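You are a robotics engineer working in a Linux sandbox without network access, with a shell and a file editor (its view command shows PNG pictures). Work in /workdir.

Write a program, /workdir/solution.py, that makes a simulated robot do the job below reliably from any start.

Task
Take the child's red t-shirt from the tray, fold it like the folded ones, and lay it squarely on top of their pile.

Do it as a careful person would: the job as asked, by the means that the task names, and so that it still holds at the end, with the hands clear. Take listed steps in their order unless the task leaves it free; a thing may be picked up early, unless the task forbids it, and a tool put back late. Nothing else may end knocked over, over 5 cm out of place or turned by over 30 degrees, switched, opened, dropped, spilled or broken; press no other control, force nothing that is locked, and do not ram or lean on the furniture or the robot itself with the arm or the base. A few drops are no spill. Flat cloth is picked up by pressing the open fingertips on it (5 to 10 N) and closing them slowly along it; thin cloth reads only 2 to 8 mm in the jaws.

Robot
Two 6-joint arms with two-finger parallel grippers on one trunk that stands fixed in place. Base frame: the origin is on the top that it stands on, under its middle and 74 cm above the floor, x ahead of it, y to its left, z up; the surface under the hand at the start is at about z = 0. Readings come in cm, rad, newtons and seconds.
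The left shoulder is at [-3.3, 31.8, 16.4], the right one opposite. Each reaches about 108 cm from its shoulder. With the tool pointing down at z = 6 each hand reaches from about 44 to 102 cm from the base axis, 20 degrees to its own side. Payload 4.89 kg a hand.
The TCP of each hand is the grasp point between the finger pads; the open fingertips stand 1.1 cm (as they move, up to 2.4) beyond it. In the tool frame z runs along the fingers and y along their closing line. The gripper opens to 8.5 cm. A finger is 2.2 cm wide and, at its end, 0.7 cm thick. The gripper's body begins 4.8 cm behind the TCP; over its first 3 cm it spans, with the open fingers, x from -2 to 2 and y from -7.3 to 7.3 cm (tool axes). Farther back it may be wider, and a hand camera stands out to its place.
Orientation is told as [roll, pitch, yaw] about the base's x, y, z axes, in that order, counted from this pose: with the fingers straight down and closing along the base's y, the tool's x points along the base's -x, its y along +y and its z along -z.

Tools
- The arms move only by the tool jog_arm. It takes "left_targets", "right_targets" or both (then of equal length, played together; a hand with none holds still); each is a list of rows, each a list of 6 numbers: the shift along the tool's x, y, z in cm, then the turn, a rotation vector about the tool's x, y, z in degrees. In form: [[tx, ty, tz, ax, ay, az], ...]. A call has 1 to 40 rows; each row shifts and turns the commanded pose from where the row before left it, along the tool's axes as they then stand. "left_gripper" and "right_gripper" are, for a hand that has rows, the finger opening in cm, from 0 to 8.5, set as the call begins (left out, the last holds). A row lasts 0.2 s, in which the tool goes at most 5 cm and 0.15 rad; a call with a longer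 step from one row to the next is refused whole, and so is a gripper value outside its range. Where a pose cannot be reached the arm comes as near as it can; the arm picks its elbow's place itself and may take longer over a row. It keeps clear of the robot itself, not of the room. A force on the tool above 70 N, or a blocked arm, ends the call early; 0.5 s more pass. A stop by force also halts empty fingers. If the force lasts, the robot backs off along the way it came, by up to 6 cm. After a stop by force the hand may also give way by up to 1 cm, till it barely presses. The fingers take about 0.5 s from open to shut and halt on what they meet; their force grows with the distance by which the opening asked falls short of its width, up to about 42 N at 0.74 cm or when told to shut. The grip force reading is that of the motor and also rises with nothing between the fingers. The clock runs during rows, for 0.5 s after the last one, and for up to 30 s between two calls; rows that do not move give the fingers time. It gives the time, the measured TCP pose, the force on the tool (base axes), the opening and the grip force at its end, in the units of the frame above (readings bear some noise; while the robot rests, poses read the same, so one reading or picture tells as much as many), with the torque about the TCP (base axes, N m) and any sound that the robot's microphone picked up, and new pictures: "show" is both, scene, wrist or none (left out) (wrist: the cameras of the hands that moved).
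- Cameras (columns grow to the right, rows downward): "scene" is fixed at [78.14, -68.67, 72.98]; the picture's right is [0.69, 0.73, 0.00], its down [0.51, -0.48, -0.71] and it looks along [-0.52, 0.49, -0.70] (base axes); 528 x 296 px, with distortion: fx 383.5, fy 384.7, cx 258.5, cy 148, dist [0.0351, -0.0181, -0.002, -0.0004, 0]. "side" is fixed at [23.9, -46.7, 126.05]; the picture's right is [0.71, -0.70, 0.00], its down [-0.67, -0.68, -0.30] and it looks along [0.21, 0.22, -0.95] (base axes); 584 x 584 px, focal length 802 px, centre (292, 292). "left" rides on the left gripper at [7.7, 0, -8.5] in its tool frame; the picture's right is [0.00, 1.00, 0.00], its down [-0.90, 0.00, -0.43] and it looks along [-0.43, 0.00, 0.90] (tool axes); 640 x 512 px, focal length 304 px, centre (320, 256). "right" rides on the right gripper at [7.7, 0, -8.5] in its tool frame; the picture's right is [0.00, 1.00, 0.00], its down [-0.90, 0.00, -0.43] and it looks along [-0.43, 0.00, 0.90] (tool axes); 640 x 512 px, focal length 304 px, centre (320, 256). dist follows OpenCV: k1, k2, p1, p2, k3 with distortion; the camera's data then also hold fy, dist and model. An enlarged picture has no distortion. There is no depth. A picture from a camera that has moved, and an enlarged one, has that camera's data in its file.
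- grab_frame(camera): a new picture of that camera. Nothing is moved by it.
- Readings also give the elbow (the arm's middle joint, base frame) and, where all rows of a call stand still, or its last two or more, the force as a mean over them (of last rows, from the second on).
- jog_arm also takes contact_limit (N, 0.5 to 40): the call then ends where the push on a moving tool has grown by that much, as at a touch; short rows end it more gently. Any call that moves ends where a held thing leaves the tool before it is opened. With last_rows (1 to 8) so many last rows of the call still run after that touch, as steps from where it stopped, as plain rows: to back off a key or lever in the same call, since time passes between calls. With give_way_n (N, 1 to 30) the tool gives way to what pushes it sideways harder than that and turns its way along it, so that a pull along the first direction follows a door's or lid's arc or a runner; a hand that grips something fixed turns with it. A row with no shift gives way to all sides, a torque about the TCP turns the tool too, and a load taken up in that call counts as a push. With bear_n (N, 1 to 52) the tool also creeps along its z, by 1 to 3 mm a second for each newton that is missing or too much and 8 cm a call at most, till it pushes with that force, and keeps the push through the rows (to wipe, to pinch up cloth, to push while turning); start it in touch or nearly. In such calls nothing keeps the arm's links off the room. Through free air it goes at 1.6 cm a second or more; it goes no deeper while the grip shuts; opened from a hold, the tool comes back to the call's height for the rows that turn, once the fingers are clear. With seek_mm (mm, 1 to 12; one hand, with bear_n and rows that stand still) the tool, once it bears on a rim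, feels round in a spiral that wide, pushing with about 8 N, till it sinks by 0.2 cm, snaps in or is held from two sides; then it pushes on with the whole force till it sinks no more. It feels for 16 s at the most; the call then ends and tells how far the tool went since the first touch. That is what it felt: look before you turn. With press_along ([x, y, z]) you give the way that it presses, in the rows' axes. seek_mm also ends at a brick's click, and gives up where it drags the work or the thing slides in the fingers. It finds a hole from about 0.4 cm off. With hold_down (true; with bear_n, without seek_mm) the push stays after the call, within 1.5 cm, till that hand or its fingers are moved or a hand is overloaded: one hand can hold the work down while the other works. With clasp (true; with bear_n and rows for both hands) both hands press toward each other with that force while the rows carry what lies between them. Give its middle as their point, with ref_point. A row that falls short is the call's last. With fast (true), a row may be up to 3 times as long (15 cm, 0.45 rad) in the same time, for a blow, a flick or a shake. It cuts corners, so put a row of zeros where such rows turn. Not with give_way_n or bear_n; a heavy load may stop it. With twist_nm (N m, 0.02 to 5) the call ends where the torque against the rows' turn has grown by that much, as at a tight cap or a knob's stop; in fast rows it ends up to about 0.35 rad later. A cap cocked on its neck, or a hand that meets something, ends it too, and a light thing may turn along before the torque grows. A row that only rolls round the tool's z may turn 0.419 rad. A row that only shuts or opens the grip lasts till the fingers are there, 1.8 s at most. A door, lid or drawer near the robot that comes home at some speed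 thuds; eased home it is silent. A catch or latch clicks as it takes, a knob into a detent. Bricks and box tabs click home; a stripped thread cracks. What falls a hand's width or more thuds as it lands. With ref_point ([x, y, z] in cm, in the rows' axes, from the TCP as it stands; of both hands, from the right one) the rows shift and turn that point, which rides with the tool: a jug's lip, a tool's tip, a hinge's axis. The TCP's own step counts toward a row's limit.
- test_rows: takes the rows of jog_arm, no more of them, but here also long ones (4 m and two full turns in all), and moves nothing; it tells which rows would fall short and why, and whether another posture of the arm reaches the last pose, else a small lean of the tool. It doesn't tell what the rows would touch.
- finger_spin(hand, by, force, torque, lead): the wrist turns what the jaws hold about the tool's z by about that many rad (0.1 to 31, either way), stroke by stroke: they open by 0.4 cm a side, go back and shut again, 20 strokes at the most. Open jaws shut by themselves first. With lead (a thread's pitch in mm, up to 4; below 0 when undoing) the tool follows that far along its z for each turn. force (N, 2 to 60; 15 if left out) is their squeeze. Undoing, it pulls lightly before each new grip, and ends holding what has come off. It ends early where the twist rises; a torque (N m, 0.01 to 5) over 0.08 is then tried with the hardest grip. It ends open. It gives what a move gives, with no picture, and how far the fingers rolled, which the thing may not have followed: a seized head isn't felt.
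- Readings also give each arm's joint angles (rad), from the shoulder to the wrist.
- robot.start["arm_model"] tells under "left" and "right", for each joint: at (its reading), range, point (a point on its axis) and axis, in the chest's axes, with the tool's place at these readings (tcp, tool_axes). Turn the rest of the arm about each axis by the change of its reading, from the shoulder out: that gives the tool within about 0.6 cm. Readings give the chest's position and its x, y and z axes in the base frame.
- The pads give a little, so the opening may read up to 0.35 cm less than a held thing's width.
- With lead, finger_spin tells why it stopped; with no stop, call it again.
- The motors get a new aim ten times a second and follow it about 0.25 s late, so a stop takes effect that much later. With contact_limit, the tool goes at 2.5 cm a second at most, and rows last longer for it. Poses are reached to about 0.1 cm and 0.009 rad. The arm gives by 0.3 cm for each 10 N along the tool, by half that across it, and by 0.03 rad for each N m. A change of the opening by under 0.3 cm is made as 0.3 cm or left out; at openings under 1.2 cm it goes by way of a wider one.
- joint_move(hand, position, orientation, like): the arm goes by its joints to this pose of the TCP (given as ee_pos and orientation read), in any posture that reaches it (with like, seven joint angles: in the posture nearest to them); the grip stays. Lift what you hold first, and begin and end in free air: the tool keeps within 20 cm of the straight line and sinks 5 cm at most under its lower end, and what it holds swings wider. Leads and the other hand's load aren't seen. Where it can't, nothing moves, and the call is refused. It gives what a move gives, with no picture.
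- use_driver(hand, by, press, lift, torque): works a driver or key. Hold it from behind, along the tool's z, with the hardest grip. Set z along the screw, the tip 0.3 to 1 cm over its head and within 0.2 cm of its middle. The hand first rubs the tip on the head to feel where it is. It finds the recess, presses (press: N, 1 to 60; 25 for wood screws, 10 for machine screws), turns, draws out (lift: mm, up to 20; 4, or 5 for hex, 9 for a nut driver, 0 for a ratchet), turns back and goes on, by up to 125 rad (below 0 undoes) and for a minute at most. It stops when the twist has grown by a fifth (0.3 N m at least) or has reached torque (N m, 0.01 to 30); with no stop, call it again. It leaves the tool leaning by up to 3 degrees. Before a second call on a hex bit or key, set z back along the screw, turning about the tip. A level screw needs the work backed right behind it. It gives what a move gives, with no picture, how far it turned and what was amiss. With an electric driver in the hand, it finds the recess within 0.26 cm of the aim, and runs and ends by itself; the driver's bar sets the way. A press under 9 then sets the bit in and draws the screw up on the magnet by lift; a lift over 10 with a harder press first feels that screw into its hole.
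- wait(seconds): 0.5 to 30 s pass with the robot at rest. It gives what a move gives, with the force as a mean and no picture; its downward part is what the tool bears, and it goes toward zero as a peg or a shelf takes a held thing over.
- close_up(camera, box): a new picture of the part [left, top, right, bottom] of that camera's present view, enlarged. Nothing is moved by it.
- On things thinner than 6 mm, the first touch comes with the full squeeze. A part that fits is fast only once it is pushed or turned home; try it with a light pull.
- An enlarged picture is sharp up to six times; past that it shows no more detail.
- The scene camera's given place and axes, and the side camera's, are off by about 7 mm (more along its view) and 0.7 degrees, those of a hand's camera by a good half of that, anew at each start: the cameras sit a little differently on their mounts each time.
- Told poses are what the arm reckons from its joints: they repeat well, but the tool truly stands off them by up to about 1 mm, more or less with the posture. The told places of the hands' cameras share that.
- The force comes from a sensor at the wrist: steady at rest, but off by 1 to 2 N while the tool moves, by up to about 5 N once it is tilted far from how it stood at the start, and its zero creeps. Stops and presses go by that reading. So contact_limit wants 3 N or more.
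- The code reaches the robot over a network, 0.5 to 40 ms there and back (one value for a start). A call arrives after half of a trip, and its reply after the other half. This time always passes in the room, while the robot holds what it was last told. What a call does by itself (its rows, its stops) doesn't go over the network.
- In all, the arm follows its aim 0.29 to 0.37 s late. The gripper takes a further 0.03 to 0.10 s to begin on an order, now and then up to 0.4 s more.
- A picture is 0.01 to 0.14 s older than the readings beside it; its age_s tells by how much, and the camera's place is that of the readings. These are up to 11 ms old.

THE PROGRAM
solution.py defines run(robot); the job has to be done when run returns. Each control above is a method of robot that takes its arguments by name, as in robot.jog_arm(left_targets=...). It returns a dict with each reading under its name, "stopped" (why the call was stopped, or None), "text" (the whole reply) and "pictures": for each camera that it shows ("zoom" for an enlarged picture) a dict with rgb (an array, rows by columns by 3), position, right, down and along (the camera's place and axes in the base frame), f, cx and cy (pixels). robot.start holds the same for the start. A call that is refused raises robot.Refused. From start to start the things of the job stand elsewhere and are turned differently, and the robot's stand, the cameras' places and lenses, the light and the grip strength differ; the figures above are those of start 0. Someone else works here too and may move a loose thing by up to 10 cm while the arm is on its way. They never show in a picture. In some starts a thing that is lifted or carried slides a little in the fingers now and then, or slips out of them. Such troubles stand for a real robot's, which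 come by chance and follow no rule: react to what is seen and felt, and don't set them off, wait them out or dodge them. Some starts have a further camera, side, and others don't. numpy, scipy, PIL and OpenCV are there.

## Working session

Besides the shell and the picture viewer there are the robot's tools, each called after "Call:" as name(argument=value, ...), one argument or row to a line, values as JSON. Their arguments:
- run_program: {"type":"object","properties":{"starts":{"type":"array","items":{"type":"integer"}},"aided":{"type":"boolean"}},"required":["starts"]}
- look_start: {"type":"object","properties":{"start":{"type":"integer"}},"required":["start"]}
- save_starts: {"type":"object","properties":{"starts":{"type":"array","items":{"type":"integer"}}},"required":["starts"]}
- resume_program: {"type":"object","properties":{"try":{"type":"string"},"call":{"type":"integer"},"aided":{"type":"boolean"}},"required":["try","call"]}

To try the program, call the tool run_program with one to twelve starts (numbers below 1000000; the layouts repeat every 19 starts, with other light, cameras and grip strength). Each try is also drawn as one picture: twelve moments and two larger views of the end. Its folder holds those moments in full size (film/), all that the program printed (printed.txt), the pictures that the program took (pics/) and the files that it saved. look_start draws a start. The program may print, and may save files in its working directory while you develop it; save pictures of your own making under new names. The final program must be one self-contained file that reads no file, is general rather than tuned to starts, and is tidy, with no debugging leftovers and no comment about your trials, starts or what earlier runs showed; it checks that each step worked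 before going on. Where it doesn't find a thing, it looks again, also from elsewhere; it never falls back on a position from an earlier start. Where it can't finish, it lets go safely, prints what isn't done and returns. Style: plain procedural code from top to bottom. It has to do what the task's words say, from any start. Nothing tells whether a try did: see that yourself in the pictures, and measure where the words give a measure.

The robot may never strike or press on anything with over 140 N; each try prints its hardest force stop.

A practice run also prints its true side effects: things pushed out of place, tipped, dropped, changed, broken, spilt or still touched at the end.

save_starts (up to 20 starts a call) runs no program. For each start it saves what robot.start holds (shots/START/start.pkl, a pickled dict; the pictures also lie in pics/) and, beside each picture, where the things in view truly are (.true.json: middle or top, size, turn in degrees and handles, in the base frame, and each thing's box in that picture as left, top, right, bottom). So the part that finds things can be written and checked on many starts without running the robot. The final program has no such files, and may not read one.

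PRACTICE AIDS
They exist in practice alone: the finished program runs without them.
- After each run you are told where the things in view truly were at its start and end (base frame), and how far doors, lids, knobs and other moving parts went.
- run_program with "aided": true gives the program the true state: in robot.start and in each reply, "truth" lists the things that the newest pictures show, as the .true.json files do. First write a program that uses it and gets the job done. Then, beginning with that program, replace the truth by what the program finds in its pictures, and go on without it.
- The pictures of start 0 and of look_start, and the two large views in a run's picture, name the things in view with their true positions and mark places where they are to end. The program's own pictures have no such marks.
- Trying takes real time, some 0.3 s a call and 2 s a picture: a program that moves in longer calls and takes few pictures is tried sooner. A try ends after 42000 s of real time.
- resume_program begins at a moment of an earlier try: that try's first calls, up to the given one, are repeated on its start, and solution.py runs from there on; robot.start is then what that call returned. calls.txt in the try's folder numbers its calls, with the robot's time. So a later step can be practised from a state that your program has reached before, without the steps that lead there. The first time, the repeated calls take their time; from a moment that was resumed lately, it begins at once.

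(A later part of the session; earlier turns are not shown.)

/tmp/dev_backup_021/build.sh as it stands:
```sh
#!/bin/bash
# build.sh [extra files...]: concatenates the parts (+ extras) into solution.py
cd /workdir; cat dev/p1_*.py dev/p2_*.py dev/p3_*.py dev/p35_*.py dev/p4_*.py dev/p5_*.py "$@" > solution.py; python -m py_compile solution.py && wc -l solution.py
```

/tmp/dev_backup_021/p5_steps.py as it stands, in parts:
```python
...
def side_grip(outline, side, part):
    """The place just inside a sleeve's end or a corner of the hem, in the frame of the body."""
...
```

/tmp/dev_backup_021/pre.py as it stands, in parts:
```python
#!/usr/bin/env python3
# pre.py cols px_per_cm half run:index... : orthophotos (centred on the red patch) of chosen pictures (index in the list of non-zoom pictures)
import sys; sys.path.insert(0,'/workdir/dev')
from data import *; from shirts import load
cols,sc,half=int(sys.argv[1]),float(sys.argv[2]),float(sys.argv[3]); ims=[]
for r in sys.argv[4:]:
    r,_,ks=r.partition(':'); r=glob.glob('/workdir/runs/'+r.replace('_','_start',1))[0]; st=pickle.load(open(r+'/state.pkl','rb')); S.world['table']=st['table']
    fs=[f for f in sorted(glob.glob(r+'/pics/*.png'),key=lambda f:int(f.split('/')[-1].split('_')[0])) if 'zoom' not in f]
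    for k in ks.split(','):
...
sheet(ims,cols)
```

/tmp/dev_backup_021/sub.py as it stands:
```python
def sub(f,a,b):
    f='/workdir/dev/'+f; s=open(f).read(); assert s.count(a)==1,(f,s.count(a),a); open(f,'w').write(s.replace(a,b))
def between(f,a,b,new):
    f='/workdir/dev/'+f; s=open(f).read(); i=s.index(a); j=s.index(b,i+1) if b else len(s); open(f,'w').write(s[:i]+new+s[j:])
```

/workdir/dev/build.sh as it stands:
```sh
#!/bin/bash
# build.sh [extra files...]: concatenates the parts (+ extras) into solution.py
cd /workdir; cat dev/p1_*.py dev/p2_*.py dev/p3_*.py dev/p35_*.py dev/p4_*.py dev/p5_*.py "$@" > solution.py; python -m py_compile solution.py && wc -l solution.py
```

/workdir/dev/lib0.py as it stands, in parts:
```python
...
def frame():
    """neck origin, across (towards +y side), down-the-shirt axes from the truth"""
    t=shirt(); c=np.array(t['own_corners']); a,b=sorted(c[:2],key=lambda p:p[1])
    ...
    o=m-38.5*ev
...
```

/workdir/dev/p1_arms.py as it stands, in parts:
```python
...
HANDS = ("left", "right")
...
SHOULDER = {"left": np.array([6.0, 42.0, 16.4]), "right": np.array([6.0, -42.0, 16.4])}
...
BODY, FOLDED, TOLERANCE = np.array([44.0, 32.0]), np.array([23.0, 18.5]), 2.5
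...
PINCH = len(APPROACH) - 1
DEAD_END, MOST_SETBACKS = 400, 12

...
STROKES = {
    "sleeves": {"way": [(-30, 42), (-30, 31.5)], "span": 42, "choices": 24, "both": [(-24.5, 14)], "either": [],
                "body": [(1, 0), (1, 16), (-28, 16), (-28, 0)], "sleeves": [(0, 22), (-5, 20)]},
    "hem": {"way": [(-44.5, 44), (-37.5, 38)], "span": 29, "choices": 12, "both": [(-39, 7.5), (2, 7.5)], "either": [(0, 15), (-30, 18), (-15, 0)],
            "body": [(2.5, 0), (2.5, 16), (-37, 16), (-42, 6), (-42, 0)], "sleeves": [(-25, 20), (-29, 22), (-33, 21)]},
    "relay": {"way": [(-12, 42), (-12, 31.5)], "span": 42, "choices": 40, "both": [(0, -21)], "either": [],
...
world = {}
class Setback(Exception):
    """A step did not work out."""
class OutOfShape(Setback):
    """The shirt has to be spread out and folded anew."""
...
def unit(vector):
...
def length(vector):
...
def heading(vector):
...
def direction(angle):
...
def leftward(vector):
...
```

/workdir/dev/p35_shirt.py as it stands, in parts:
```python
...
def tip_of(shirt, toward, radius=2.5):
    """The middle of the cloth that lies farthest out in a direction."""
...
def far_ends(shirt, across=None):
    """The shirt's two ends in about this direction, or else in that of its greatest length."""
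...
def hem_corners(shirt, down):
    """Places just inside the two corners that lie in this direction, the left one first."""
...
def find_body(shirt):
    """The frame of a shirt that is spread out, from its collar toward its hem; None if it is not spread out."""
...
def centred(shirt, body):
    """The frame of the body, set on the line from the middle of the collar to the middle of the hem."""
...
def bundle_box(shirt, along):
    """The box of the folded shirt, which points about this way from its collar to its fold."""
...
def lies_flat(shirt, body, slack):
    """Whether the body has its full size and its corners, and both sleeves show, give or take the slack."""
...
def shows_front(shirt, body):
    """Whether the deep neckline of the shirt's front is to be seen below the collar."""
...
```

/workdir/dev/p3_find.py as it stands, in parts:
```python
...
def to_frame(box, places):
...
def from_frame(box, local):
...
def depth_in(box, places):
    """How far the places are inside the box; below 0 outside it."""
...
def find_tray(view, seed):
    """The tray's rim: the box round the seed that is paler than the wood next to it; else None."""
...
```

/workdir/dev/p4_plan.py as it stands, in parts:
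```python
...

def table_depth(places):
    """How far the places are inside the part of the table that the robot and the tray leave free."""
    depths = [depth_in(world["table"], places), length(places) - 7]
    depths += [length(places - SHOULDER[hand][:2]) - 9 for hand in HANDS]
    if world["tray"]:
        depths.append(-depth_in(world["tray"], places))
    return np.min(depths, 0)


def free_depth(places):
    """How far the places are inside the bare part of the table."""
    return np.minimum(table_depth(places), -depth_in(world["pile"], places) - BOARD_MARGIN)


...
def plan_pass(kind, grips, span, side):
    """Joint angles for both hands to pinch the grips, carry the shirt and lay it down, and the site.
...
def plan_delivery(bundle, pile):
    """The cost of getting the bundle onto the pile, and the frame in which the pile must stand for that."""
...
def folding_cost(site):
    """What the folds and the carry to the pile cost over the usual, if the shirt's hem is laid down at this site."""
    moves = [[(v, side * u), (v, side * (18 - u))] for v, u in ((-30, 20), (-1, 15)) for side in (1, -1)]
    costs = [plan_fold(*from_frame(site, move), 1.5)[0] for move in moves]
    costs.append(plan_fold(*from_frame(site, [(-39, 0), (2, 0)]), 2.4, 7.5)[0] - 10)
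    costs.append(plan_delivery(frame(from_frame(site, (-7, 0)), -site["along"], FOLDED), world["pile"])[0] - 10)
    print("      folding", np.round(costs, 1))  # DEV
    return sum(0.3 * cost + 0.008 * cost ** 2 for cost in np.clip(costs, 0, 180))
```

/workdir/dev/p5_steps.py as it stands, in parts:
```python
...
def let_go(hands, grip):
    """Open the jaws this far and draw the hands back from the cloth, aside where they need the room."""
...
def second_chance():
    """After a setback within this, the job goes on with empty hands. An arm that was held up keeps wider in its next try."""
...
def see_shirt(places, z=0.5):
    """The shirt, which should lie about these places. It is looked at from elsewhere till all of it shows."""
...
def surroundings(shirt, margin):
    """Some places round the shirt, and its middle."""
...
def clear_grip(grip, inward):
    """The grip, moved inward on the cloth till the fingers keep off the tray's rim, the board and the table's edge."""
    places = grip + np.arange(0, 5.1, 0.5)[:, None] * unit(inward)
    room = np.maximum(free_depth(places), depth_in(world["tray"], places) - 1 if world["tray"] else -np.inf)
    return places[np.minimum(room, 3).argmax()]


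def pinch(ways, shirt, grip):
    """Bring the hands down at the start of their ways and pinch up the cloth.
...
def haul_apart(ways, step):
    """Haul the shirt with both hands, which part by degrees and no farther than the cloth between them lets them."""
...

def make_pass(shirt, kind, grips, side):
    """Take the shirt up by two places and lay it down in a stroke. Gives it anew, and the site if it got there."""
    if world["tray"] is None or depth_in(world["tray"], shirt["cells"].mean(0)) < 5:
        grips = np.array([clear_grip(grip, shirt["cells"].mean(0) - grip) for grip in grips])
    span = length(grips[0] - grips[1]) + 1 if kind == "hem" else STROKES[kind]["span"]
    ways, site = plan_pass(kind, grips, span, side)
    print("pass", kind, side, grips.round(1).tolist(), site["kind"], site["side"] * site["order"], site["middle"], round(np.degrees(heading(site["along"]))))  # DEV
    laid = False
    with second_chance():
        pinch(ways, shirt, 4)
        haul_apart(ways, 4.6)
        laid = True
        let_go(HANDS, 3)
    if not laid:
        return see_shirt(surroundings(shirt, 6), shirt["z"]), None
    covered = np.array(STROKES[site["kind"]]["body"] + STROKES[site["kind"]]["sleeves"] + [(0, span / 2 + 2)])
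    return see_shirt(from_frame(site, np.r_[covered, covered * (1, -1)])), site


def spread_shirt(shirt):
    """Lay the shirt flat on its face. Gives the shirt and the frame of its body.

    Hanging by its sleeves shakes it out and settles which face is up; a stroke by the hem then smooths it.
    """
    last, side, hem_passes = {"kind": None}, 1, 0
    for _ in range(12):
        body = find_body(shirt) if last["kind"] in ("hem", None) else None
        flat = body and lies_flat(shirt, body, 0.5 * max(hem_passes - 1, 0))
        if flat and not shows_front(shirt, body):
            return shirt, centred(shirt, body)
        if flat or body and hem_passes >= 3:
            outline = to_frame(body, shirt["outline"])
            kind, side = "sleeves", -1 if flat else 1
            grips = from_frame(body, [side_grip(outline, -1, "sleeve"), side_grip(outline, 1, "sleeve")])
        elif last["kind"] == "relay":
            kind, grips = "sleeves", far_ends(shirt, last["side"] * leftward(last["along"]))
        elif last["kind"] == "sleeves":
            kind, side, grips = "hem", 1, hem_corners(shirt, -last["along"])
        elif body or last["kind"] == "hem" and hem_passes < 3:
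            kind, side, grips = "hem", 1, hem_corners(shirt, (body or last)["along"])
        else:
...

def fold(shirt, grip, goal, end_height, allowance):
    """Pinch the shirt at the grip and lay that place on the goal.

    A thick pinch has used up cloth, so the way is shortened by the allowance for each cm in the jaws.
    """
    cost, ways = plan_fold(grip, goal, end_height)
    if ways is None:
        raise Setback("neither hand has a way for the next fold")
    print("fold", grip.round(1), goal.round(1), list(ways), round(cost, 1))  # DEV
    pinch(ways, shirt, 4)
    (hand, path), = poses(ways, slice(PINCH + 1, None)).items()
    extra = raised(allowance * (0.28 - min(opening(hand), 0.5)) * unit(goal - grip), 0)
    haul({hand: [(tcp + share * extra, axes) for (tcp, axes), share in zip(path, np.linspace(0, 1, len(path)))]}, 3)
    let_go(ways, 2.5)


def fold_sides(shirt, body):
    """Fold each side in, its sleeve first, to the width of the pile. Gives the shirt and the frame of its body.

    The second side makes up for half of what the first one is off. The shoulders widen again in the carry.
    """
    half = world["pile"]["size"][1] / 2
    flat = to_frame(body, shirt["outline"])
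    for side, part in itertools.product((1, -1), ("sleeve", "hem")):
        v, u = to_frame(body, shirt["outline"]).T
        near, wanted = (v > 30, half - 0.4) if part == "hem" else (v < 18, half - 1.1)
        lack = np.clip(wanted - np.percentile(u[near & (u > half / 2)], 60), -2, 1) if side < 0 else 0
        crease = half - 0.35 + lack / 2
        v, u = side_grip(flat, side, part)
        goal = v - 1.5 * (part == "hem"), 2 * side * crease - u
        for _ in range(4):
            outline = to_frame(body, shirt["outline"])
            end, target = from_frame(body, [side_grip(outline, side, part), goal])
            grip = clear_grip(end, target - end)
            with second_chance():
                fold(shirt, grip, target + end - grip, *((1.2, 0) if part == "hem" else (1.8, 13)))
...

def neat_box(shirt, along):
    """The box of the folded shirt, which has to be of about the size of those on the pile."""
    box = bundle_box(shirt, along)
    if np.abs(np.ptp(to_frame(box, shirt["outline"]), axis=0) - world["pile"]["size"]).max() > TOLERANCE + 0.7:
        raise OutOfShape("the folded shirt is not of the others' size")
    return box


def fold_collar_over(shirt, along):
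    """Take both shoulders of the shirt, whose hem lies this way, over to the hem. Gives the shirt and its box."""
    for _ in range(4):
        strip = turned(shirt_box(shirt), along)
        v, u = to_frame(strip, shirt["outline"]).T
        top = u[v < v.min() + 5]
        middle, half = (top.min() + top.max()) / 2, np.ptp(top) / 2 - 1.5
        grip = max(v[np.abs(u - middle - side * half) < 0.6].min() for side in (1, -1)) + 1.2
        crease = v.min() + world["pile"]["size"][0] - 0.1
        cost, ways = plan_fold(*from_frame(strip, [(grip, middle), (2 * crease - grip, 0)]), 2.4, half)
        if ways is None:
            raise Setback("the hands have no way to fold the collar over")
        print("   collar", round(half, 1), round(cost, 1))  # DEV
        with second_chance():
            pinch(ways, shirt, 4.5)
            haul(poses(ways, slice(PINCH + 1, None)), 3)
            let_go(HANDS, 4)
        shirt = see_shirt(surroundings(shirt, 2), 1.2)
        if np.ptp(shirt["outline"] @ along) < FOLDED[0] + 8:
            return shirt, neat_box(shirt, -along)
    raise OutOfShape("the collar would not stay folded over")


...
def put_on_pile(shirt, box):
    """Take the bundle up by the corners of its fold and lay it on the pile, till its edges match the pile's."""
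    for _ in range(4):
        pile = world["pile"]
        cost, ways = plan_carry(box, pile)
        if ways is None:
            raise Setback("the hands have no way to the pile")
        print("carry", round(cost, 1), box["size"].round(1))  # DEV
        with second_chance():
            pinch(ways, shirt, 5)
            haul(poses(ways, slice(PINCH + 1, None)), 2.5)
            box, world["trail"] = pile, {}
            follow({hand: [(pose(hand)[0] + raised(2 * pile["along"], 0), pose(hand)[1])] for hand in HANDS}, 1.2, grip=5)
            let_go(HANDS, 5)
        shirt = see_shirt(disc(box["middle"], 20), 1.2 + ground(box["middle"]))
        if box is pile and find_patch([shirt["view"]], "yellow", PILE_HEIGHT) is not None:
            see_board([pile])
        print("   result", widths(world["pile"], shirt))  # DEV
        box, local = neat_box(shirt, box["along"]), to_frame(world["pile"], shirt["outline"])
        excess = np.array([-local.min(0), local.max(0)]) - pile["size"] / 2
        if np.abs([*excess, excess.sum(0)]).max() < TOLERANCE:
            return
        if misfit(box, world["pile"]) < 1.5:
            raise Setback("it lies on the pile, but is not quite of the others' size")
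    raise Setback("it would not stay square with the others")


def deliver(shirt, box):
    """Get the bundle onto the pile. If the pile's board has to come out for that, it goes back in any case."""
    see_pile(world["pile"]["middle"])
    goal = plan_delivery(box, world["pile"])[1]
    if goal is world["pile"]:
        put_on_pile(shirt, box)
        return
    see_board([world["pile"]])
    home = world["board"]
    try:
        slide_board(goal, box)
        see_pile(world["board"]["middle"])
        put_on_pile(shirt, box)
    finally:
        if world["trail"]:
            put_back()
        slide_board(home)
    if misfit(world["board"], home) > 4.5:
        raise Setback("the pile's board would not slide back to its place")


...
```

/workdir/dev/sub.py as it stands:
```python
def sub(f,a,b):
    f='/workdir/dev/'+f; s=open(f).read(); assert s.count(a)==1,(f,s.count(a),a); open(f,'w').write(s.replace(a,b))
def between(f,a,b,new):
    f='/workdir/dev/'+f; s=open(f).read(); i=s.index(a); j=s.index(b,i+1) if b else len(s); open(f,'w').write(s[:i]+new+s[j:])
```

View /tmp/m.png

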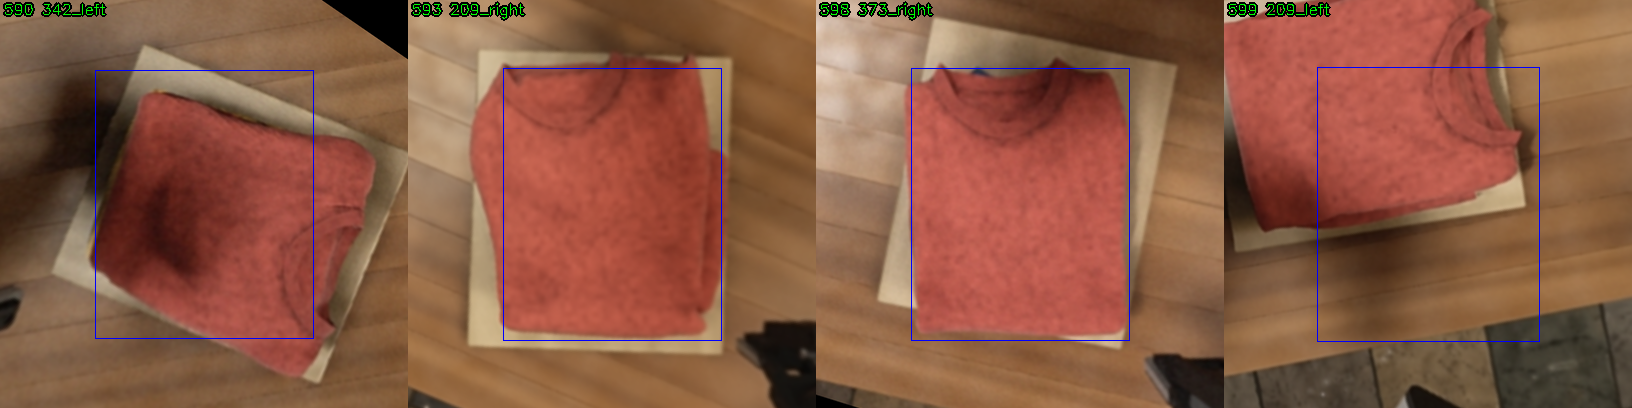

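```bash
cd /workdir/dev; cp p5_steps.py old/p5_037.py; cat > /tmp/e1.py <<'E'
from sub import *
sub('p4_plan.py','''    costs.append(plan_delivery(frame(from_frame(site, (-7, 0)), -site["along"], FOLDED), world["pile"])[0] - 10)
    print("      folding", np.round(costs, 1))  # DEV
    return sum(0.3 * cost + 0.008 * cost ** 2 for cost in np.clip(costs, 0, 180))''','''    delivery, goal = plan_delivery(frame(from_frame(site, (-7, 0)), -site["along"], FOLDED), world["pile"])
    costs = np.clip(costs + [delivery - 10], 0, 180)
    print("      folding", np.round(costs, 1))  # DEV
    return np.sum(0.3 * costs + 0.008 * costs ** 2) + SLIDE_COST * (goal is not world["pile"])''')
sub('p1_arms.py','DEAD_END, MOST_SETBACKS = 400, 12','SLIDE_COST, DEAD_END, MOST_SETBACKS = 35, 440, 12')
between('p5_steps.py','def make_pass(','def fold(','''def make_pass(shirt, kind, grips, side):
    """Take the shirt up by two places and lay it down in a stroke. Gives it anew, and the site if it got there."""
    span = length(grips[0] - grips[1]) + 1 if kind == "hem" else STROKES[kind]["span"]
    laid = False
    with second_chance():
        ways, site = plan_pass(kind, grips, span, side)
        print("pass", kind, side, grips.round(1).tolist(), site["kind"], site["side"] * site["order"], site["middle"], round(np.degrees(heading(site["along"]))), "area", shirt["area"])  # DEV
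        pinch(ways, shirt, 4)
        haul_apart(ways, 4.6)
        laid = True
        let_go(HANDS, 3)
    if laid:
        covered = np.array(STROKES[site["kind"]]["body"] + STROKES[site["kind"]]["sleeves"] + [(0, span / 2 + 2)])
        return see_shirt(from_frame(site, np.r_[covered, covered * (1, -1)])), site
    shirt = see_shirt(surroundings(shirt, 6), shirt["z"])
    if depth_in_tray(shirt["cells"].mean(0)) > 0:
        world["tray"] = find_tray(shirt["view"], shirt["cells"].mean(0)) or world["tray"]
    return shirt, None


def spread_shirt(shirt):
    """Lay the shirt flat on its face. Gives the shirt and the frame of its body.

    Hanging by its sleeves shakes it out and settles which face is up; a stroke by the hem then smooths it.
    After a failure the grips go farther in, and after several to other places.
    """
    last, side, hem_passes, failures = {"kind": None}, 1, 0, 0
    for _ in range(20):
        body = find_body(shirt) if last["kind"] in ("hem", None) else None
        flat = body and lies_flat(shirt, body, 0.5 * max(hem_passes - 1, 0))
        if flat and not shows_front(shirt, body):
            return shirt, centred(shirt, body)
        if failures >= 3:
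            kind, side, grips = "sleeves", 0, np.array([tip_of(shirt, sign * direction(failures)) for sign in (1, -1)])
        elif flat or body and hem_passes >= 3:
            outline = to_frame(body, shirt["outline"])
            kind, side = "sleeves", -1 if flat else 1
            grips = from_frame(body, [side_grip(outline, -1, "sleeve"), side_grip(outline, 1, "sleeve")])
        elif last["kind"] == "relay":
            kind, grips = "sleeves", far_ends(shirt, last["side"] * leftward(last["along"]))
        elif last["kind"] == "sleeves":
            kind, side, grips = "hem", 1, hem_corners(shirt, -last["along"])
        elif body or 0 < hem_passes < 3 and shirt["area"] > 0.62 * BODY.prod():
            kind, side, grips = "hem", 1, hem_corners(shirt, (body or last)["along"])
        else:
            kind, side = "sleeves", 1
            grips = np.array(sorted(far_ends(shirt), key=lambda end: length(end - SHOULDER["left"][:2])))
        middle, area = shirt["cells"].mean(0), shirt["area"]
        if failures or depth_in_tray(middle) < 5:
            grips = np.array([clear_grip(grip + 1.5 * (failures > 1) * unit(middle - grip), middle - grip) for grip in grips])
        shirt, site = make_pass(shirt, kind, grips, side)
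        failures = 0 if site else failures + 1
        if site:
            last, hem_passes = site, hem_passes + 1 if kind == "hem" else 0
        elif shirt["area"] < 0.8 * area:
            last, hem_passes = {"kind": None}, 0
    raise Setback("the shirt would not lie flat")


''')
sub('p5_steps.py','''depth_in(world["tray"], places) - 1 if world["tray"] else -np.inf)''','''depth_in_tray(places) - 1.5)''')
between('p4_plan.py','def table_depth(','def free_depth','''def depth_in_tray(places):
    return depth_in(world["tray"], places) if world["tray"] else np.full(places.shape[:-1], -np.inf)


def table_depth(places):
    """How far the places are inside the part of the table that the robot and the tray leave free."""
    feet = [length(places) - 7] + [length(places - SHOULDER[hand][:2]) - 9 for hand in HANDS]
    return np.min([depth_in(world["table"], places), -depth_in_tray(places), *feet], 0)


''')
between('p5_steps.py','def neat_box(','def fold_collar_over','''def neat_box(shirt, along, slack):
    """The box of the folded shirt, which has to be square and, but for the slack, of the size of those on the pile."""
    box = bundle_box(shirt, along)
    size = np.ptp(to_frame(box, shirt["outline"]), axis=0)
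    print("   neat?", size.round(1), round(shirt["area"] / size.prod(), 3))  # DEV
    if np.abs(size - world["pile"]["size"]).max() > TOLERANCE + slack or shirt["area"] < 0.8 * size.prod():
        raise OutOfShape("the folded shirt is not shaped like the others")
    return box


''')
sub('p5_steps.py','neat_box(shirt, -along)','neat_box(shirt, -along, 0.7)')
sub('p5_steps.py','''        grip = max(v[np.abs(u - middle''','''        if half < FOLDED[1] / 4:
            raise OutOfShape("the shoulders do not lie flat")
        grip = max(v[np.abs(u - middle''')
between('p5_steps.py','        box, local = neat_box(','def deliver','''        box, local = neat_box(shirt, box["along"], 0.3), to_frame(world["pile"], shirt["outline"])
        if np.abs([-local.min(0), local.max(0)] - pile["size"] / 2).max() < TOLERANCE:
            return
    raise Setback("it would not stay square with the others")


''')
E
PYTHONPATH=. python /tmp/e1.py; cd ..; dev/build.sh dev/x_log.py
(OMP_NUM_THREADS=1 nohup python -u dev/t/t6.py 1 10 12 15 17 0 4 9 5 > /tmp/t6_a.txt 2>&1 &) ; (OMP_NUM_THREADS=1 nohup python -u dev/t/t6.py 8 18 6 7 11 13 16 3 > /tmp/t6_b.txt 2>&1 &); sleep 560; cat /tmp/t6_[ab].txt
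```

```text
1682 solution.py
1 | sleeves 1 [ 42. -10.] -25 |  30.0; | hem -1 [18.  6.] 155 | 1.1 1.1 1.1 1.1 6.3 0. ; |  21.6; | 223 | direct 0 | goal (51,28) 4 carry 0
10 | sleeves 1 [38. 10.] 70 |  34.4; | hem -1 [16.  2.] 175 | 1.1 1.1 1.1 1.1 0.  0. ; |  21.9; | 235 | direct 1 | goal (44,34) 1 carry 1
8 | sleeves 1 [ 50. -20.] -35 |  78.8; | hem -1 [ 26. -24.] -135 |  1.1  1.1  1.1  1.1 23.   0. ; |  54.9; | 223 | direct 8 | goal (17,15) 67 carry 8
```

```bash
cd /workdir/dev; cat > /tmp/e1.py <<'E'
from sub import *
sub('p5_steps.py','''(v > 30, half - 0.4) if part == "hem" else (v < 18, half - 1.1)''','''(v > 30, half - 0.5) if part == "hem" else (v < 18, half - 1)''')
sub('p5_steps.py','''crease = half - 0.35 + lack / 2''','''crease = wanted + 0.6 + lack / 2''')
E
PYTHONPATH=. python /tmp/e1.py; cd ..; ls runs/037_start590/keep/*.jpg | tail -16 | tr '\n' ' '; ls runs/037_start599/keep/*.jpg | tail -14 | tr '\n' ' '; cat dev/pre.py
```

```text
runs/037_start590/keep/268_right.jpg runs/037_start590/keep/272_left.jpg runs/037_start590/keep/282_right.jpg runs/037_start590/keep/284_left.jpg runs/037_start590/keep/285_left.jpg runs/037_start590/keep/296_left.jpg runs/037_start590/keep/305_left.jpg runs/037_start590/keep/315_left.jpg runs/037_start590/keep/324_left.jpg runs/037_start590/keep/326_left.jpg runs/037_start590/keep/330_left.jpg runs/037_start590/keep/342_left.jpg runs/037_start590/keep/353_left.jpg runs/037_start590/keep/363_left.jpg runs/037_start590/keep/373_left.jpg runs/037_start590/keep/383_right.jpg runs/037_start599/keep/143_left.jpg runs/037_start599/keep/154_left.jpg runs/037_start599/keep/156_left.jpg runs/037_start599/keep/158_left.jpg runs/037_start599/keep/170_left.jpg runs/037_start599/keep/181_left.jpg runs/037_start599/keep/191_left.jpg runs/037_start599/keep/192_left.jpg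 runs/037_start599/keep/195_left.jpg runs/037_start599/keep/209_left.jpg runs/037_start599/keep/220_left.jpg runs/037_start599/keep/229_left.jpg runs/037_start599/keep/239_left.jpg runs/037_start599/keep/249_left.jpg #!/usr/bin/env python3
# pre.py cols px_per_cm half run:call,call... : orthophotos (centred on the red patch) of the pictures of these calls
import sys; sys.path.insert(0,'/workdir/dev')
from data import *; from shirts import load
cols,sc,half=int(sys.argv[1]),float(sys.argv[2]),float(sys.argv[3]); ims=[]
for r in sys.argv[4:]:
    r,_,ks=r.partition(':'); r=glob.glob('/workdir/runs/'+r.replace('_','_start',1))[0]; st=pickle.load(open(r+'/state.pkl','rb')); S.world['table']=st['table']; al=None
    for k in ks.split(','):
        f=glob.glob(r+'/pics/%03d_*.png'%int(k))[0]; v=load(f); S.shown=lambda v,p,z=0:np.ones(p.shape[:-1],bool); s=S.find_shirt(dict(v,hand=0),1.2); b=S.shirt_box(s)
        b=S.turned(b,b['axes'][b['size'].argmax()] if al is None else al); al=b['along']
        ims.append(label(ortho(v,patch(b['middle'],S.heading(al),half,sc),1.2),r.split('start')[-1]+' '+f.split('/')[-1][:-4]))
sheet(ims,cols)
```

```bash
cd /workdir; python dev/pre.py 4 9 25 037_590:268,282,342,383 037_599:143,154,209,249
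```

```text
(no output)
```

View /tmp/m.png

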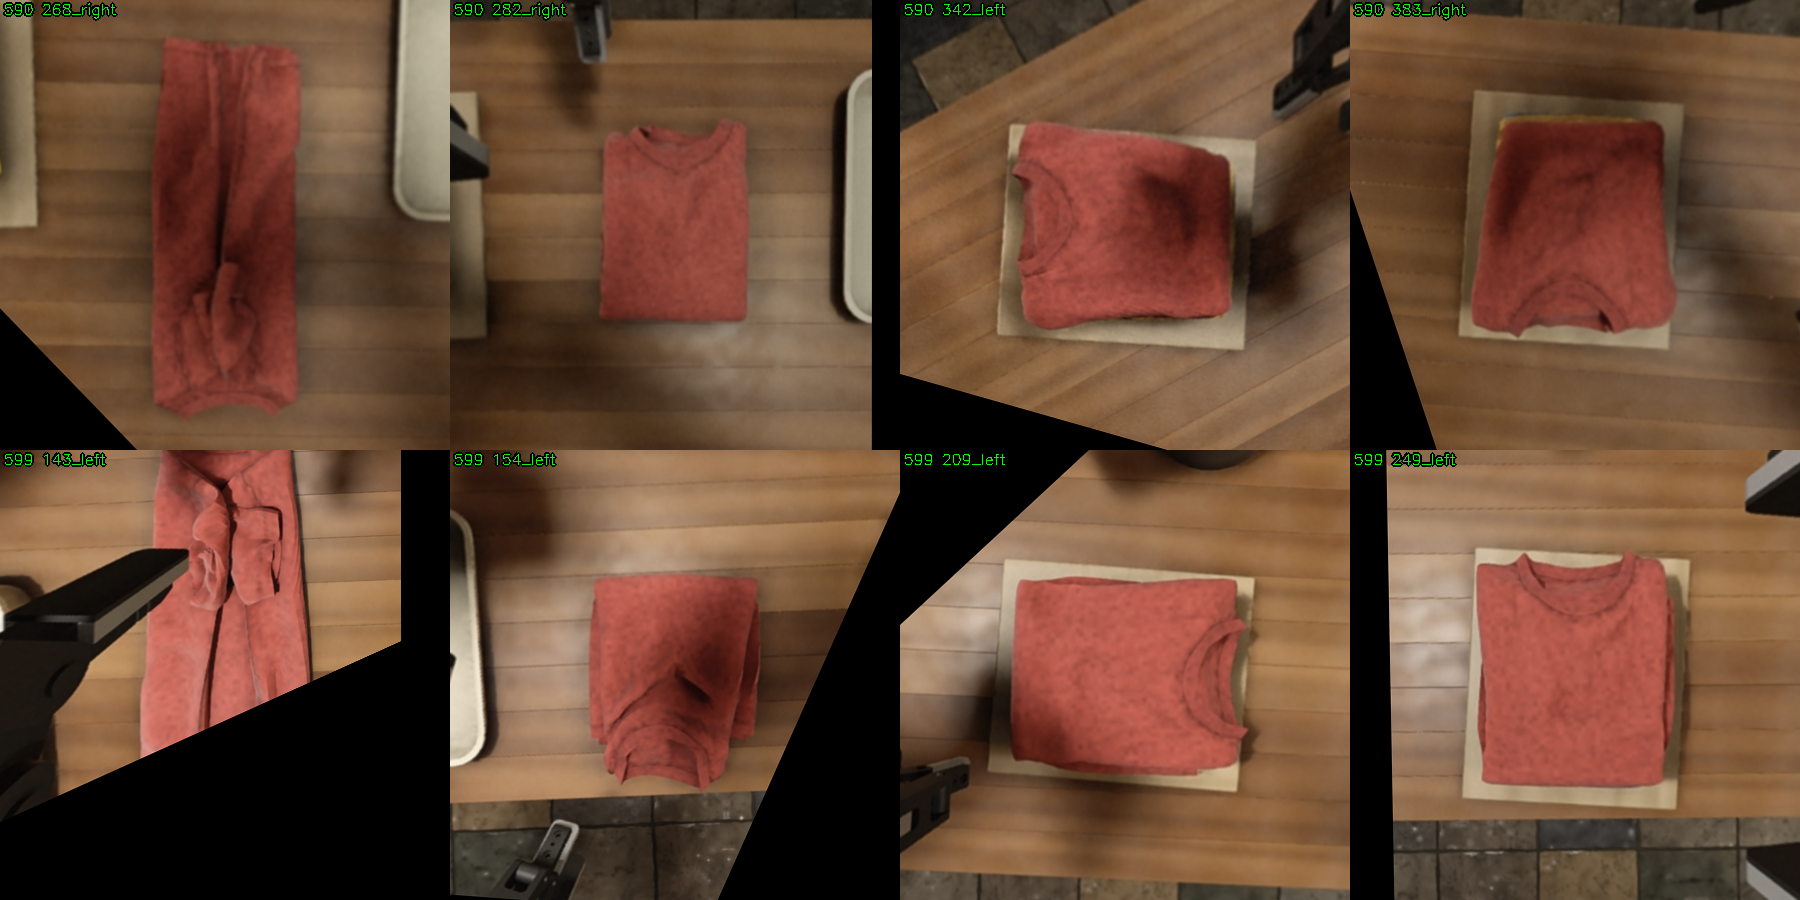

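```bash
sleep 575; cat /tmp/t6_[ab].txt
```

```text
1 | sleeves 1 [ 42. -10.] -25 |  30.0; | hem -1 [18.  6.] 155 | 1.1 1.1 1.1 1.1 6.3 0. ; |  21.6; | 223 | direct 0 | goal (51,28) 4 carry 0
10 | sleeves 1 [38. 10.] 70 |  34.4; | hem -1 [16.  2.] 175 | 1.1 1.1 1.1 1.1 0.  0. ; |  21.9; | 235 | direct 1 | goal (44,34) 1 carry 1
12 | sleeves 1 [ 70. -14.] -5 |  23.6; | hem -1 [20.  2.] 150 | 1.1 1.1 1.1 1.1 0.  0. ; |  12.8; | 258 | direct 2 | goal (54,23) -24 carry 2
15 | sleeves 1 [ 54. -16.] 0 |  47.0; | hem -1 [16. -6.] 160 | 1.1 1.1 1.1 1.1 0.  0. ; |  26.1; | 160 | direct 1 | goal (37,19) -28 carry 1
17 | sleeves 1 [48. -2.] 50 |  37.3; | hem -1 [16. -6.] 155 | 1.1 1.1 1.1 1.1 0.  0. ; |  14.4; | 232 | direct 0 | goal (54,17) -22 carry 0
8 | sleeves 1 [ 50. -20.] -35 |  78.8; | hem -1 [ 26. -24.] -135 |  1.1  1.1  1.1  1.1 23.   0. ; |  54.9; | 223 | direct 8 | goal (17,15) 67 carry 8
18 | relay -1 [38. -6.] -80 |  196.2; | sleeves -1 [ 20. -44.] -165 |  193.5; | hem 1 [ 36. -42.] -60 |  1.1  3.6  3.8 36.1  9.9 80.3; |  183.9; | 430 | direct inf | goal (32,3) 74 carry 50
6 | relay -1 [-36.  14.] -105 |  145.9; | sleeves -1 [-54.  28.] 140 |  128.5; | hem 1 [-22.   2.] -35 |  1.1  1.1  9.3 17.2 25.4 37.9; |  118.8; | 235 | direct inf | goal (-51,24) 137 carry 20
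7 | relay -1 [-32.  14.] -100 |  149.9; | sleeves -1 [-54.  36.] 140 |  130.2; | hem 1 [-22.   2.] -45 |  1.1  1.1  7.8 13.1 24.  37.8; |  118.0; | 236 | direct inf | goal (-48,28) 137 carry 22
```

```bash
sleep 560; cat /tmp/t6_[ab].txt
```

```text
1 | sleeves 1 [ 42. -10.] -25 |  30.0; | hem -1 [18.  6.] 155 | 1.1 1.1 1.1 1.1 6.3 0. ; |  21.6; | 223 | direct 0 | goal (51,28) 4 carry 0
10 | sleeves 1 [38. 10.] 70 |  34.4; | hem -1 [16.  2.] 175 | 1.1 1.1 1.1 1.1 0.  0. ; |  21.9; | 235 | direct 1 | goal (44,34) 1 carry 1
12 | sleeves 1 [ 70. -14.] -5 |  23.6; | hem -1 [20.  2.] 150 | 1.1 1.1 1.1 1.1 0.  0. ; |  12.8; | 258 | direct 2 | goal (54,23) -24 carry 2
15 | sleeves 1 [ 54. -16.] 0 |  47.0; | hem -1 [16. -6.] 160 | 1.1 1.1 1.1 1.1 0.  0. ; |  26.1; | 160 | direct 1 | goal (37,19) -28 carry 1
17 | sleeves 1 [48. -2.] 50 |  37.3; | hem -1 [16. -6.] 155 | 1.1 1.1 1.1 1.1 0.  0. ; |  14.4; | 232 | direct 0 | goal (54,17) -22 carry 0
0 | sleeves 1 [68. -2.] -5 |  13.4; | hem -1 [22. -6.] -170 | 1.1 1.1 1.1 1.1 0.  0. ; |  9.4; | 192 | direct 2 | goal (53,36) -6 carry 2
4 | sleeves 1 [ 54. -30.] -60 |  45.3; | hem -1 [18. -4.] 145 | 4.4 1.1 1.1 1.1 0.  0. ; |  18.2; | 261 | direct 0 | goal (52,16) 23 carry 0
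8 | sleeves 1 [ 50. -20.] -35 |  78.8; | hem -1 [ 26. -24.] -135 |  1.1  1.1  1.1  1.1 23.   0. ; |  54.9; | 223 | direct 8 | goal (17,15) 67 carry 8
18 | relay -1 [38. -6.] -80 |  196.2; | sleeves -1 [ 20. -44.] -165 |  193.5; | hem 1 [ 36. -42.] -60 |  1.1  3.6  3.8 36.1  9.9 80.3; |  183.9; | 430 | direct inf | goal (32,3) 74 carry 50
6 | relay -1 [-36.  14.] -105 |  145.9; | sleeves -1 [-54.  28.] 140 |  128.5; | hem 1 [-22.   2.] -35 |  1.1  1.1  9.3 17.2 25.4 37.9; |  118.8; | 235 | direct inf | goal (-51,24) 137 carry 20
7 | relay -1 [-32.  14.] -100 |  149.9; | sleeves -1 [-54.  36.] 140 |  130.2; | hem 1 [-22.   2.] -45 |  1.1  1.1  7.8 13.1 24.  37.8; |  118.0; | 236 | direct inf | goal (-48,28) 137 carry 22
11 | relay -1 [-34.  14.] -105 |  136.0; | sleeves -1 [-54.  30.] 145 |  122.5; | hem 1 [-16.   4.] -25 |  1.1  1.1  5.5 19.9 31.1 40.2; |  112.1; | 203 | direct inf | goal (-48,27) 130 carry 24
13 | relay -1 [-32.  14.] -100 |  160.3; | sleeves -1 [-52.  36.] 135 |  146.9; | hem 1 [-22.   0.] -50 |  1.1  1.1 10.8 13.4 23.9 42.4; |  135.7; | 208 | direct inf | goal (-45,30) 124 carry 28
```

```bash
cd /workdir; sleep 200; tail -n 2 /tmp/t6_[ab].txt; pkill -f t6.py; dev/build.sh dev/x_log.py; cp solution.py dev/old/v038.py
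```

```text
==> /tmp/t6_a.txt <==
4 | sleeves 1 [ 54. -30.] -60 |  45.3; | hem -1 [18. -4.] 145 | 4.4 1.1 1.1 1.1 0.  0. ; |  18.2; | 261 | direct 0 | goal (52,16) 23 carry 0
9 | sleeves 1 [68. -2.] 5 |  22.3; | hem -1 [20.  8.] 160 | 1.1 1.1 1.1 1.1 1.9 0. ; |  11.0; | 208 | direct 0 | goal (51,34) 6 carry 0

==> /tmp/t6_b.txt <==
13 | relay -1 [-32.  14.] -100 |  160.3; | sleeves -1 [-52.  36.] 135 |  146.9; | hem 1 [-22.   0.] -50 |  1.1  1.1 10.8 13.4 23.9 42.4; |  135.7; | 208 | direct inf | goal (-45,30) 124 carry 28
16 | relay -1 [-34.  14.] -105 |  137.4; | sleeves -1 [-52.  26.] 135 |  114.0; | hem 1 [-24.  -2.] -45 |  1.1  1.1 10.  10.2 29.3 36.7; |  105.7; | 270 | direct inf | goal (-46,28) 132 carry 22
1682 solution.py
```

Call:
run_program(
  starts=[609,623,613,614,621,626],
)

```text
start 609: the program ran to its end; ended at 306 s after 129 calls; force stops 0; side effects: none; picture: runs/038_start609/film.png
truly, at the start (base frame, cm): small red t-shirt middle [53.7, -37.8, 3.9], its own corners (two of the hem, then the upper outer ends) [[58.3, -37.3, 0.7], [54.2, -36.6, 0.5], [49.2, -30.5, 0.5], [55.5, -48.0, 0.5]], the middle of its top edge [48.3, -39.1, 1.1], 21% lying open; wash tray middle [53.3, -38.4, 1.6], turned 89.0 degrees; folded t-shirt middle [51.8, 26.9, 3.9], turned 94.0 degrees; folded t-shirt middle [51.6, 27.6, 1.8], turned 91.0 degrees; linen board middle [51.9, 27.4, 0.4], turned 92.0 degrees
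truly, at the end (base frame, cm): small red t-shirt middle [51.8, 27.1, 6.4], its own corners (two of the hem, then the upper outer ends) [[43.5, 22.7, 5.9], [45.7, 29.8, 6.5], [49.7, 31.5, 5.9], [49.8, 23.7, 6.4]], the middle of its top edge [40.7, 26.1, 5.1], 27% lying open; folded t-shirt middle [51.8, 26.9, 3.9], turned 94.0 degrees; folded t-shirt middle [51.6, 27.6, 1.8], turned 91.0 degrees; linen board middle [51.9, 27.4, 0.4], turned 92.0 degrees

start 623: the program ran to its end; ended at 293 s after 127 calls; force stops 0; side effects: none; picture: runs/038_start623/film.png
truly, at the start (base frame, cm): small red t-shirt middle [36.0, -50.9, 3.9], its own corners (two of the hem, then the upper outer ends) [[40.5, -52.1, 0.7], [36.9, -49.9, 0.5], [34.6, -42.4, 0.5], [33.9, -61.0, 0.5]], the middle of its top edge [30.5, -50.1, 1.1], 20% lying open; wash tray middle [35.4, -51.3, 1.6], turned 67.0 degrees; folded t-shirt middle [36.7, 18.6, 3.9], turned 60.0 degrees; folded t-shirt middle [37.4, 18.8, 1.8], turned 58.0 degrees; linen board middle [37.0, 18.9, 0.4], turned 59.0 degrees
truly, at the end (base frame, cm): small red t-shirt middle [37.1, 18.5, 6.3], its own corners (two of the hem, then the upper outer ends) [[27.5, 17.6, 5.8], [33.5, 25.0, 5.9], [37.4, 25.0, 6.1], [32.7, 13.9, 5.9]], the middle of its top edge [26.4, 22.9, 5.1], 28% lying open; folded t-shirt middle [36.7, 18.6, 3.9], turned 60.0 degrees; folded t-shirt middle [37.4, 18.8, 1.8], turned 58.0 degrees; linen board middle [37.0, 18.9, 0.4], turned 59.0 degrees

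start 613: the program ran to its end; ended at 1147 s after 333 calls; force stops 0; side effects: wash tee is still touched; picture: runs/038_start613/film.png
truly, at the start (base frame, cm): small red t-shirt middle [66.8, -28.7, 3.9], its own corners (two of the hem, then the upper outer ends) [[69.9, -25.3, 0.7], [66.4, -27.4, 0.5], [58.6, -26.2, 0.5], [74.9, -35.2, 0.5]], the middle of its top edge [63.7, -33.2, 1.1], 21% lying open; folded t-shirt middle [21.0, 15.4, 3.9], turned 155.0 degrees; folded t-shirt middle [20.4, 15.7, 1.8], turned 153.0 degrees
truly, at the end (base frame, cm): small red t-shirt middle [26.0, -33.3, 0.8], its own corners (two of the hem, then the upper outer ends) [[41.7, -46.8, 1.9], [27.2, -53.5, 0.2], [13.9, -31.0, 0.1], [26.3, -21.9, 2.3]], the middle of its top edge [18.0, -15.8, 0.2], 65% lying open
Starting over, because the folded shirt is not shaped like the others.
Trying again, because the shirt is not where it was.
Trying again, because the pinch missed the cloth.
Trying again, because the shirt is not where it was.
Trying again, because the pinch missed the cloth.
Trying again, because the shirt is not where it was.
Trying again, because the cloth slipped from the fingers.
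Trying again, because the hands have no way to spread the shirt from where it lies.
Trying again, because the hands have no way to spread the shirt from where it lies.
Trying again, because the hands have no way to spread the shirt from where it lies.
Trying again, because the hands have no way to spread the shirt from where it lies.
Trying again, because the hands have no way to spread the shirt from where it lies.
Trying again, because neither hand has a way for the next fold.
Traceback (most recent call last):
  File "solution.py", line 1647, in run
    fold_and_stack(shirt)
    ~~~~~~~~~~~~~~^^^^^^^
  File "solution.py", line 1621, in fold_and_stack
    shirt, body = fold_sides(shirt, body)
                  ~~~~~~~~~~^^^^^^^^^^^^^
  File "solution.py", line 1483, in fold_sides
    fold(shirt, grip, target + end - grip, *((1.2, 0) if part == "hem" else (1.8, 13)))
    ~~~~^^^^^^^^^^^^^^^^^^^^^^^^^^^^^^^^^^^^^^^^^^^^^^^^^^^^^^^^^^^^^^^^^^^^^^^^^^^^^^^
  File "solution.py", line 1455, in fold
    raise Setback("neither hand has a way for the next fold")
<run_path>.Setback: neither hand has a way for the next fold

Not done: folding the shirt and laying it on the pile, because neither hand has a way for the next fold.

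start 614: the program ran to its end; ended at 614 s after 252 calls; force stops 0; side effects: none; picture: runs/038_start614/film.png
truly, at the start (base frame, cm): small red t-shirt middle [35.6, -1.0, 3.9], its own corners (two of the hem, then the upper outer ends) [[38.4, 2.6, 0.7], [35.0, 0.2, 0.5], [27.2, 0.9, 0.5], [44.1, -6.9, 0.5]], the middle of its top edge [32.7, -5.8, 1.1], 20% lying open
truly, at the end (base frame, cm): small red t-shirt middle [-21.9, 48.4, 6.4], its own corners (two of the hem, then the upper outer ends) [[-26.9, 41.3, 6.2], [-30.4, 48.5, 5.9], [-22.9, 49.1, 6.6], [-21.5, 40.3, 6.5]], the middle of its top edge [-31.5, 44.1, 5.1], 27% lying open; folded t-shirt middle [-22.5, 47.6, 3.9], turned 118.0 degrees; folded t-shirt middle [-22.6, 48.4, 1.8], turned 115.0 degrees; linen board middle [-22.6, 48.1, 0.4], turned 117.0 degrees

start 621: the program ran to its end; ended at 682 s after 250 calls; force stops 0; side effects: none; picture: runs/038_start621/film.png
truly, at the start (base frame, cm): small red t-shirt middle [37.1, -2.6, 3.9], its own corners (two of the hem, then the upper outer ends) [[40.7, 0.4, 0.7], [36.9, -1.3, 0.5], [29.3, 0.9, 0.5], [44.4, -10.0, 0.5]], the middle of its top edge [33.5, -6.7, 1.1], 21% lying open; wash tray middle [37.2, -3.4, 1.6], turned 123.0 degrees
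truly, at the end (base frame, cm): small red t-shirt middle [-16.2, 48.6, 6.4], its own corners (two of the hem, then the upper outer ends) [[-16.1, 40.2, 5.4], [-21.2, 45.0, 5.5], [-20.4, 50.3, 6.7], [-13.8, 42.7, 6.6]], the middle of its top edge [-22.5, 39.2, 5.1], 27% lying open; folded t-shirt middle [-16.1, 47.8, 3.9], turned 147.0 degrees; folded t-shirt middle [-16.4, 47.8, 1.8], turned 144.0 degrees; linen board middle [-16.4, 48.1, 0.4], turned 145.0 degrees

start 626: the program ran to its end; ended at 902 s after 259 calls; force stops 0; side effects: none; picture: runs/038_start626/film.png
truly, at the start (base frame, cm): small red t-shirt middle [59.2, -20.6, 3.9], its own corners (two of the hem, then the upper outer ends) [[62.9, -17.8, 0.7], [59.1, -19.3, 0.5], [51.6, -16.7, 0.5], [66.1, -28.4, 0.5]], the middle of its top edge [55.3, -24.5, 1.1], 20% lying open; wash tray middle [59.2, -21.4, 1.6], turned 120.0 degrees
truly, at the end (base frame, cm): small red t-shirt middle [29.1, -24.5, 0.7], its own corners (two of the hem, then the upper outer ends) [[4.7, -23.9, 1.4], [19.3, 0.1, 0.2], [36.0, -12.5, 1.7], [27.6, -49.5, 1.2]], the middle of its top edge [46.3, -34.0, 0.2], 80% lying open; wash tray middle [61.6, -22.0, 1.6], turned 120.0 degrees
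Trying again, because neither hand has a way for the next fold.
Trying again, because neither hand has a way for the next fold.
Trying again, because neither hand has a way for the next fold.
Trying again, because neither hand has a way for the next fold.
Starting over, because a hem would not stay folded in.
Trying again, because the pinch missed the cloth.
Trying again, because the pinch missed the cloth.
Trying again, because the hands have no way to spread the shirt from where it lies.
Trying again, because the hands have no way to spread the shirt from where it lies.
Trying again, because the hands have no way to spread the shirt from where it lies.
Trying again, because the hands have no way to spread the shirt from where it lies.
Trying again, because the hands have no way to spread the shirt from where it lies.
Trying again, because the hands have no way to spread the shirt from where it lies.
Traceback (most recent call last):
  File "solution.py", line 1647, in run
    fold_and_stack(shirt)
    ~~~~~~~~~~~~~~^^^^^^^
  File "solution.py", line 1619, in fold_and_stack
    shirt, body = spread_shirt(shirt)
                  ~~~~~~~~~~~~^^^^^^^
  File "solution.py", line 1439, in spread_shirt
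    shirt, site = make_pass(shirt, kind, grips, side)
                  ~~~~~~~~~^^^^^^^^^^^^^^^^^^^^^^^^^^
  File "solution.py", line 1394, in make_pass
    ways, site = plan_pass(kind, grips, span, side)
                 ~~~~~~~~~^^^^^^^^^^^^^^^^^^^^^^^^^
  File "solution.py", line 1009, in plan_pass
    raise Setback("the hands have no way to spread the shirt from where it lies")
<run_path>.Setback: the hands have no way to spread the shirt from where it lies

Not done: spreading the shirt, folding it and laying it on the pile, because the hands have no way to spread the shirt from where it lies.
```

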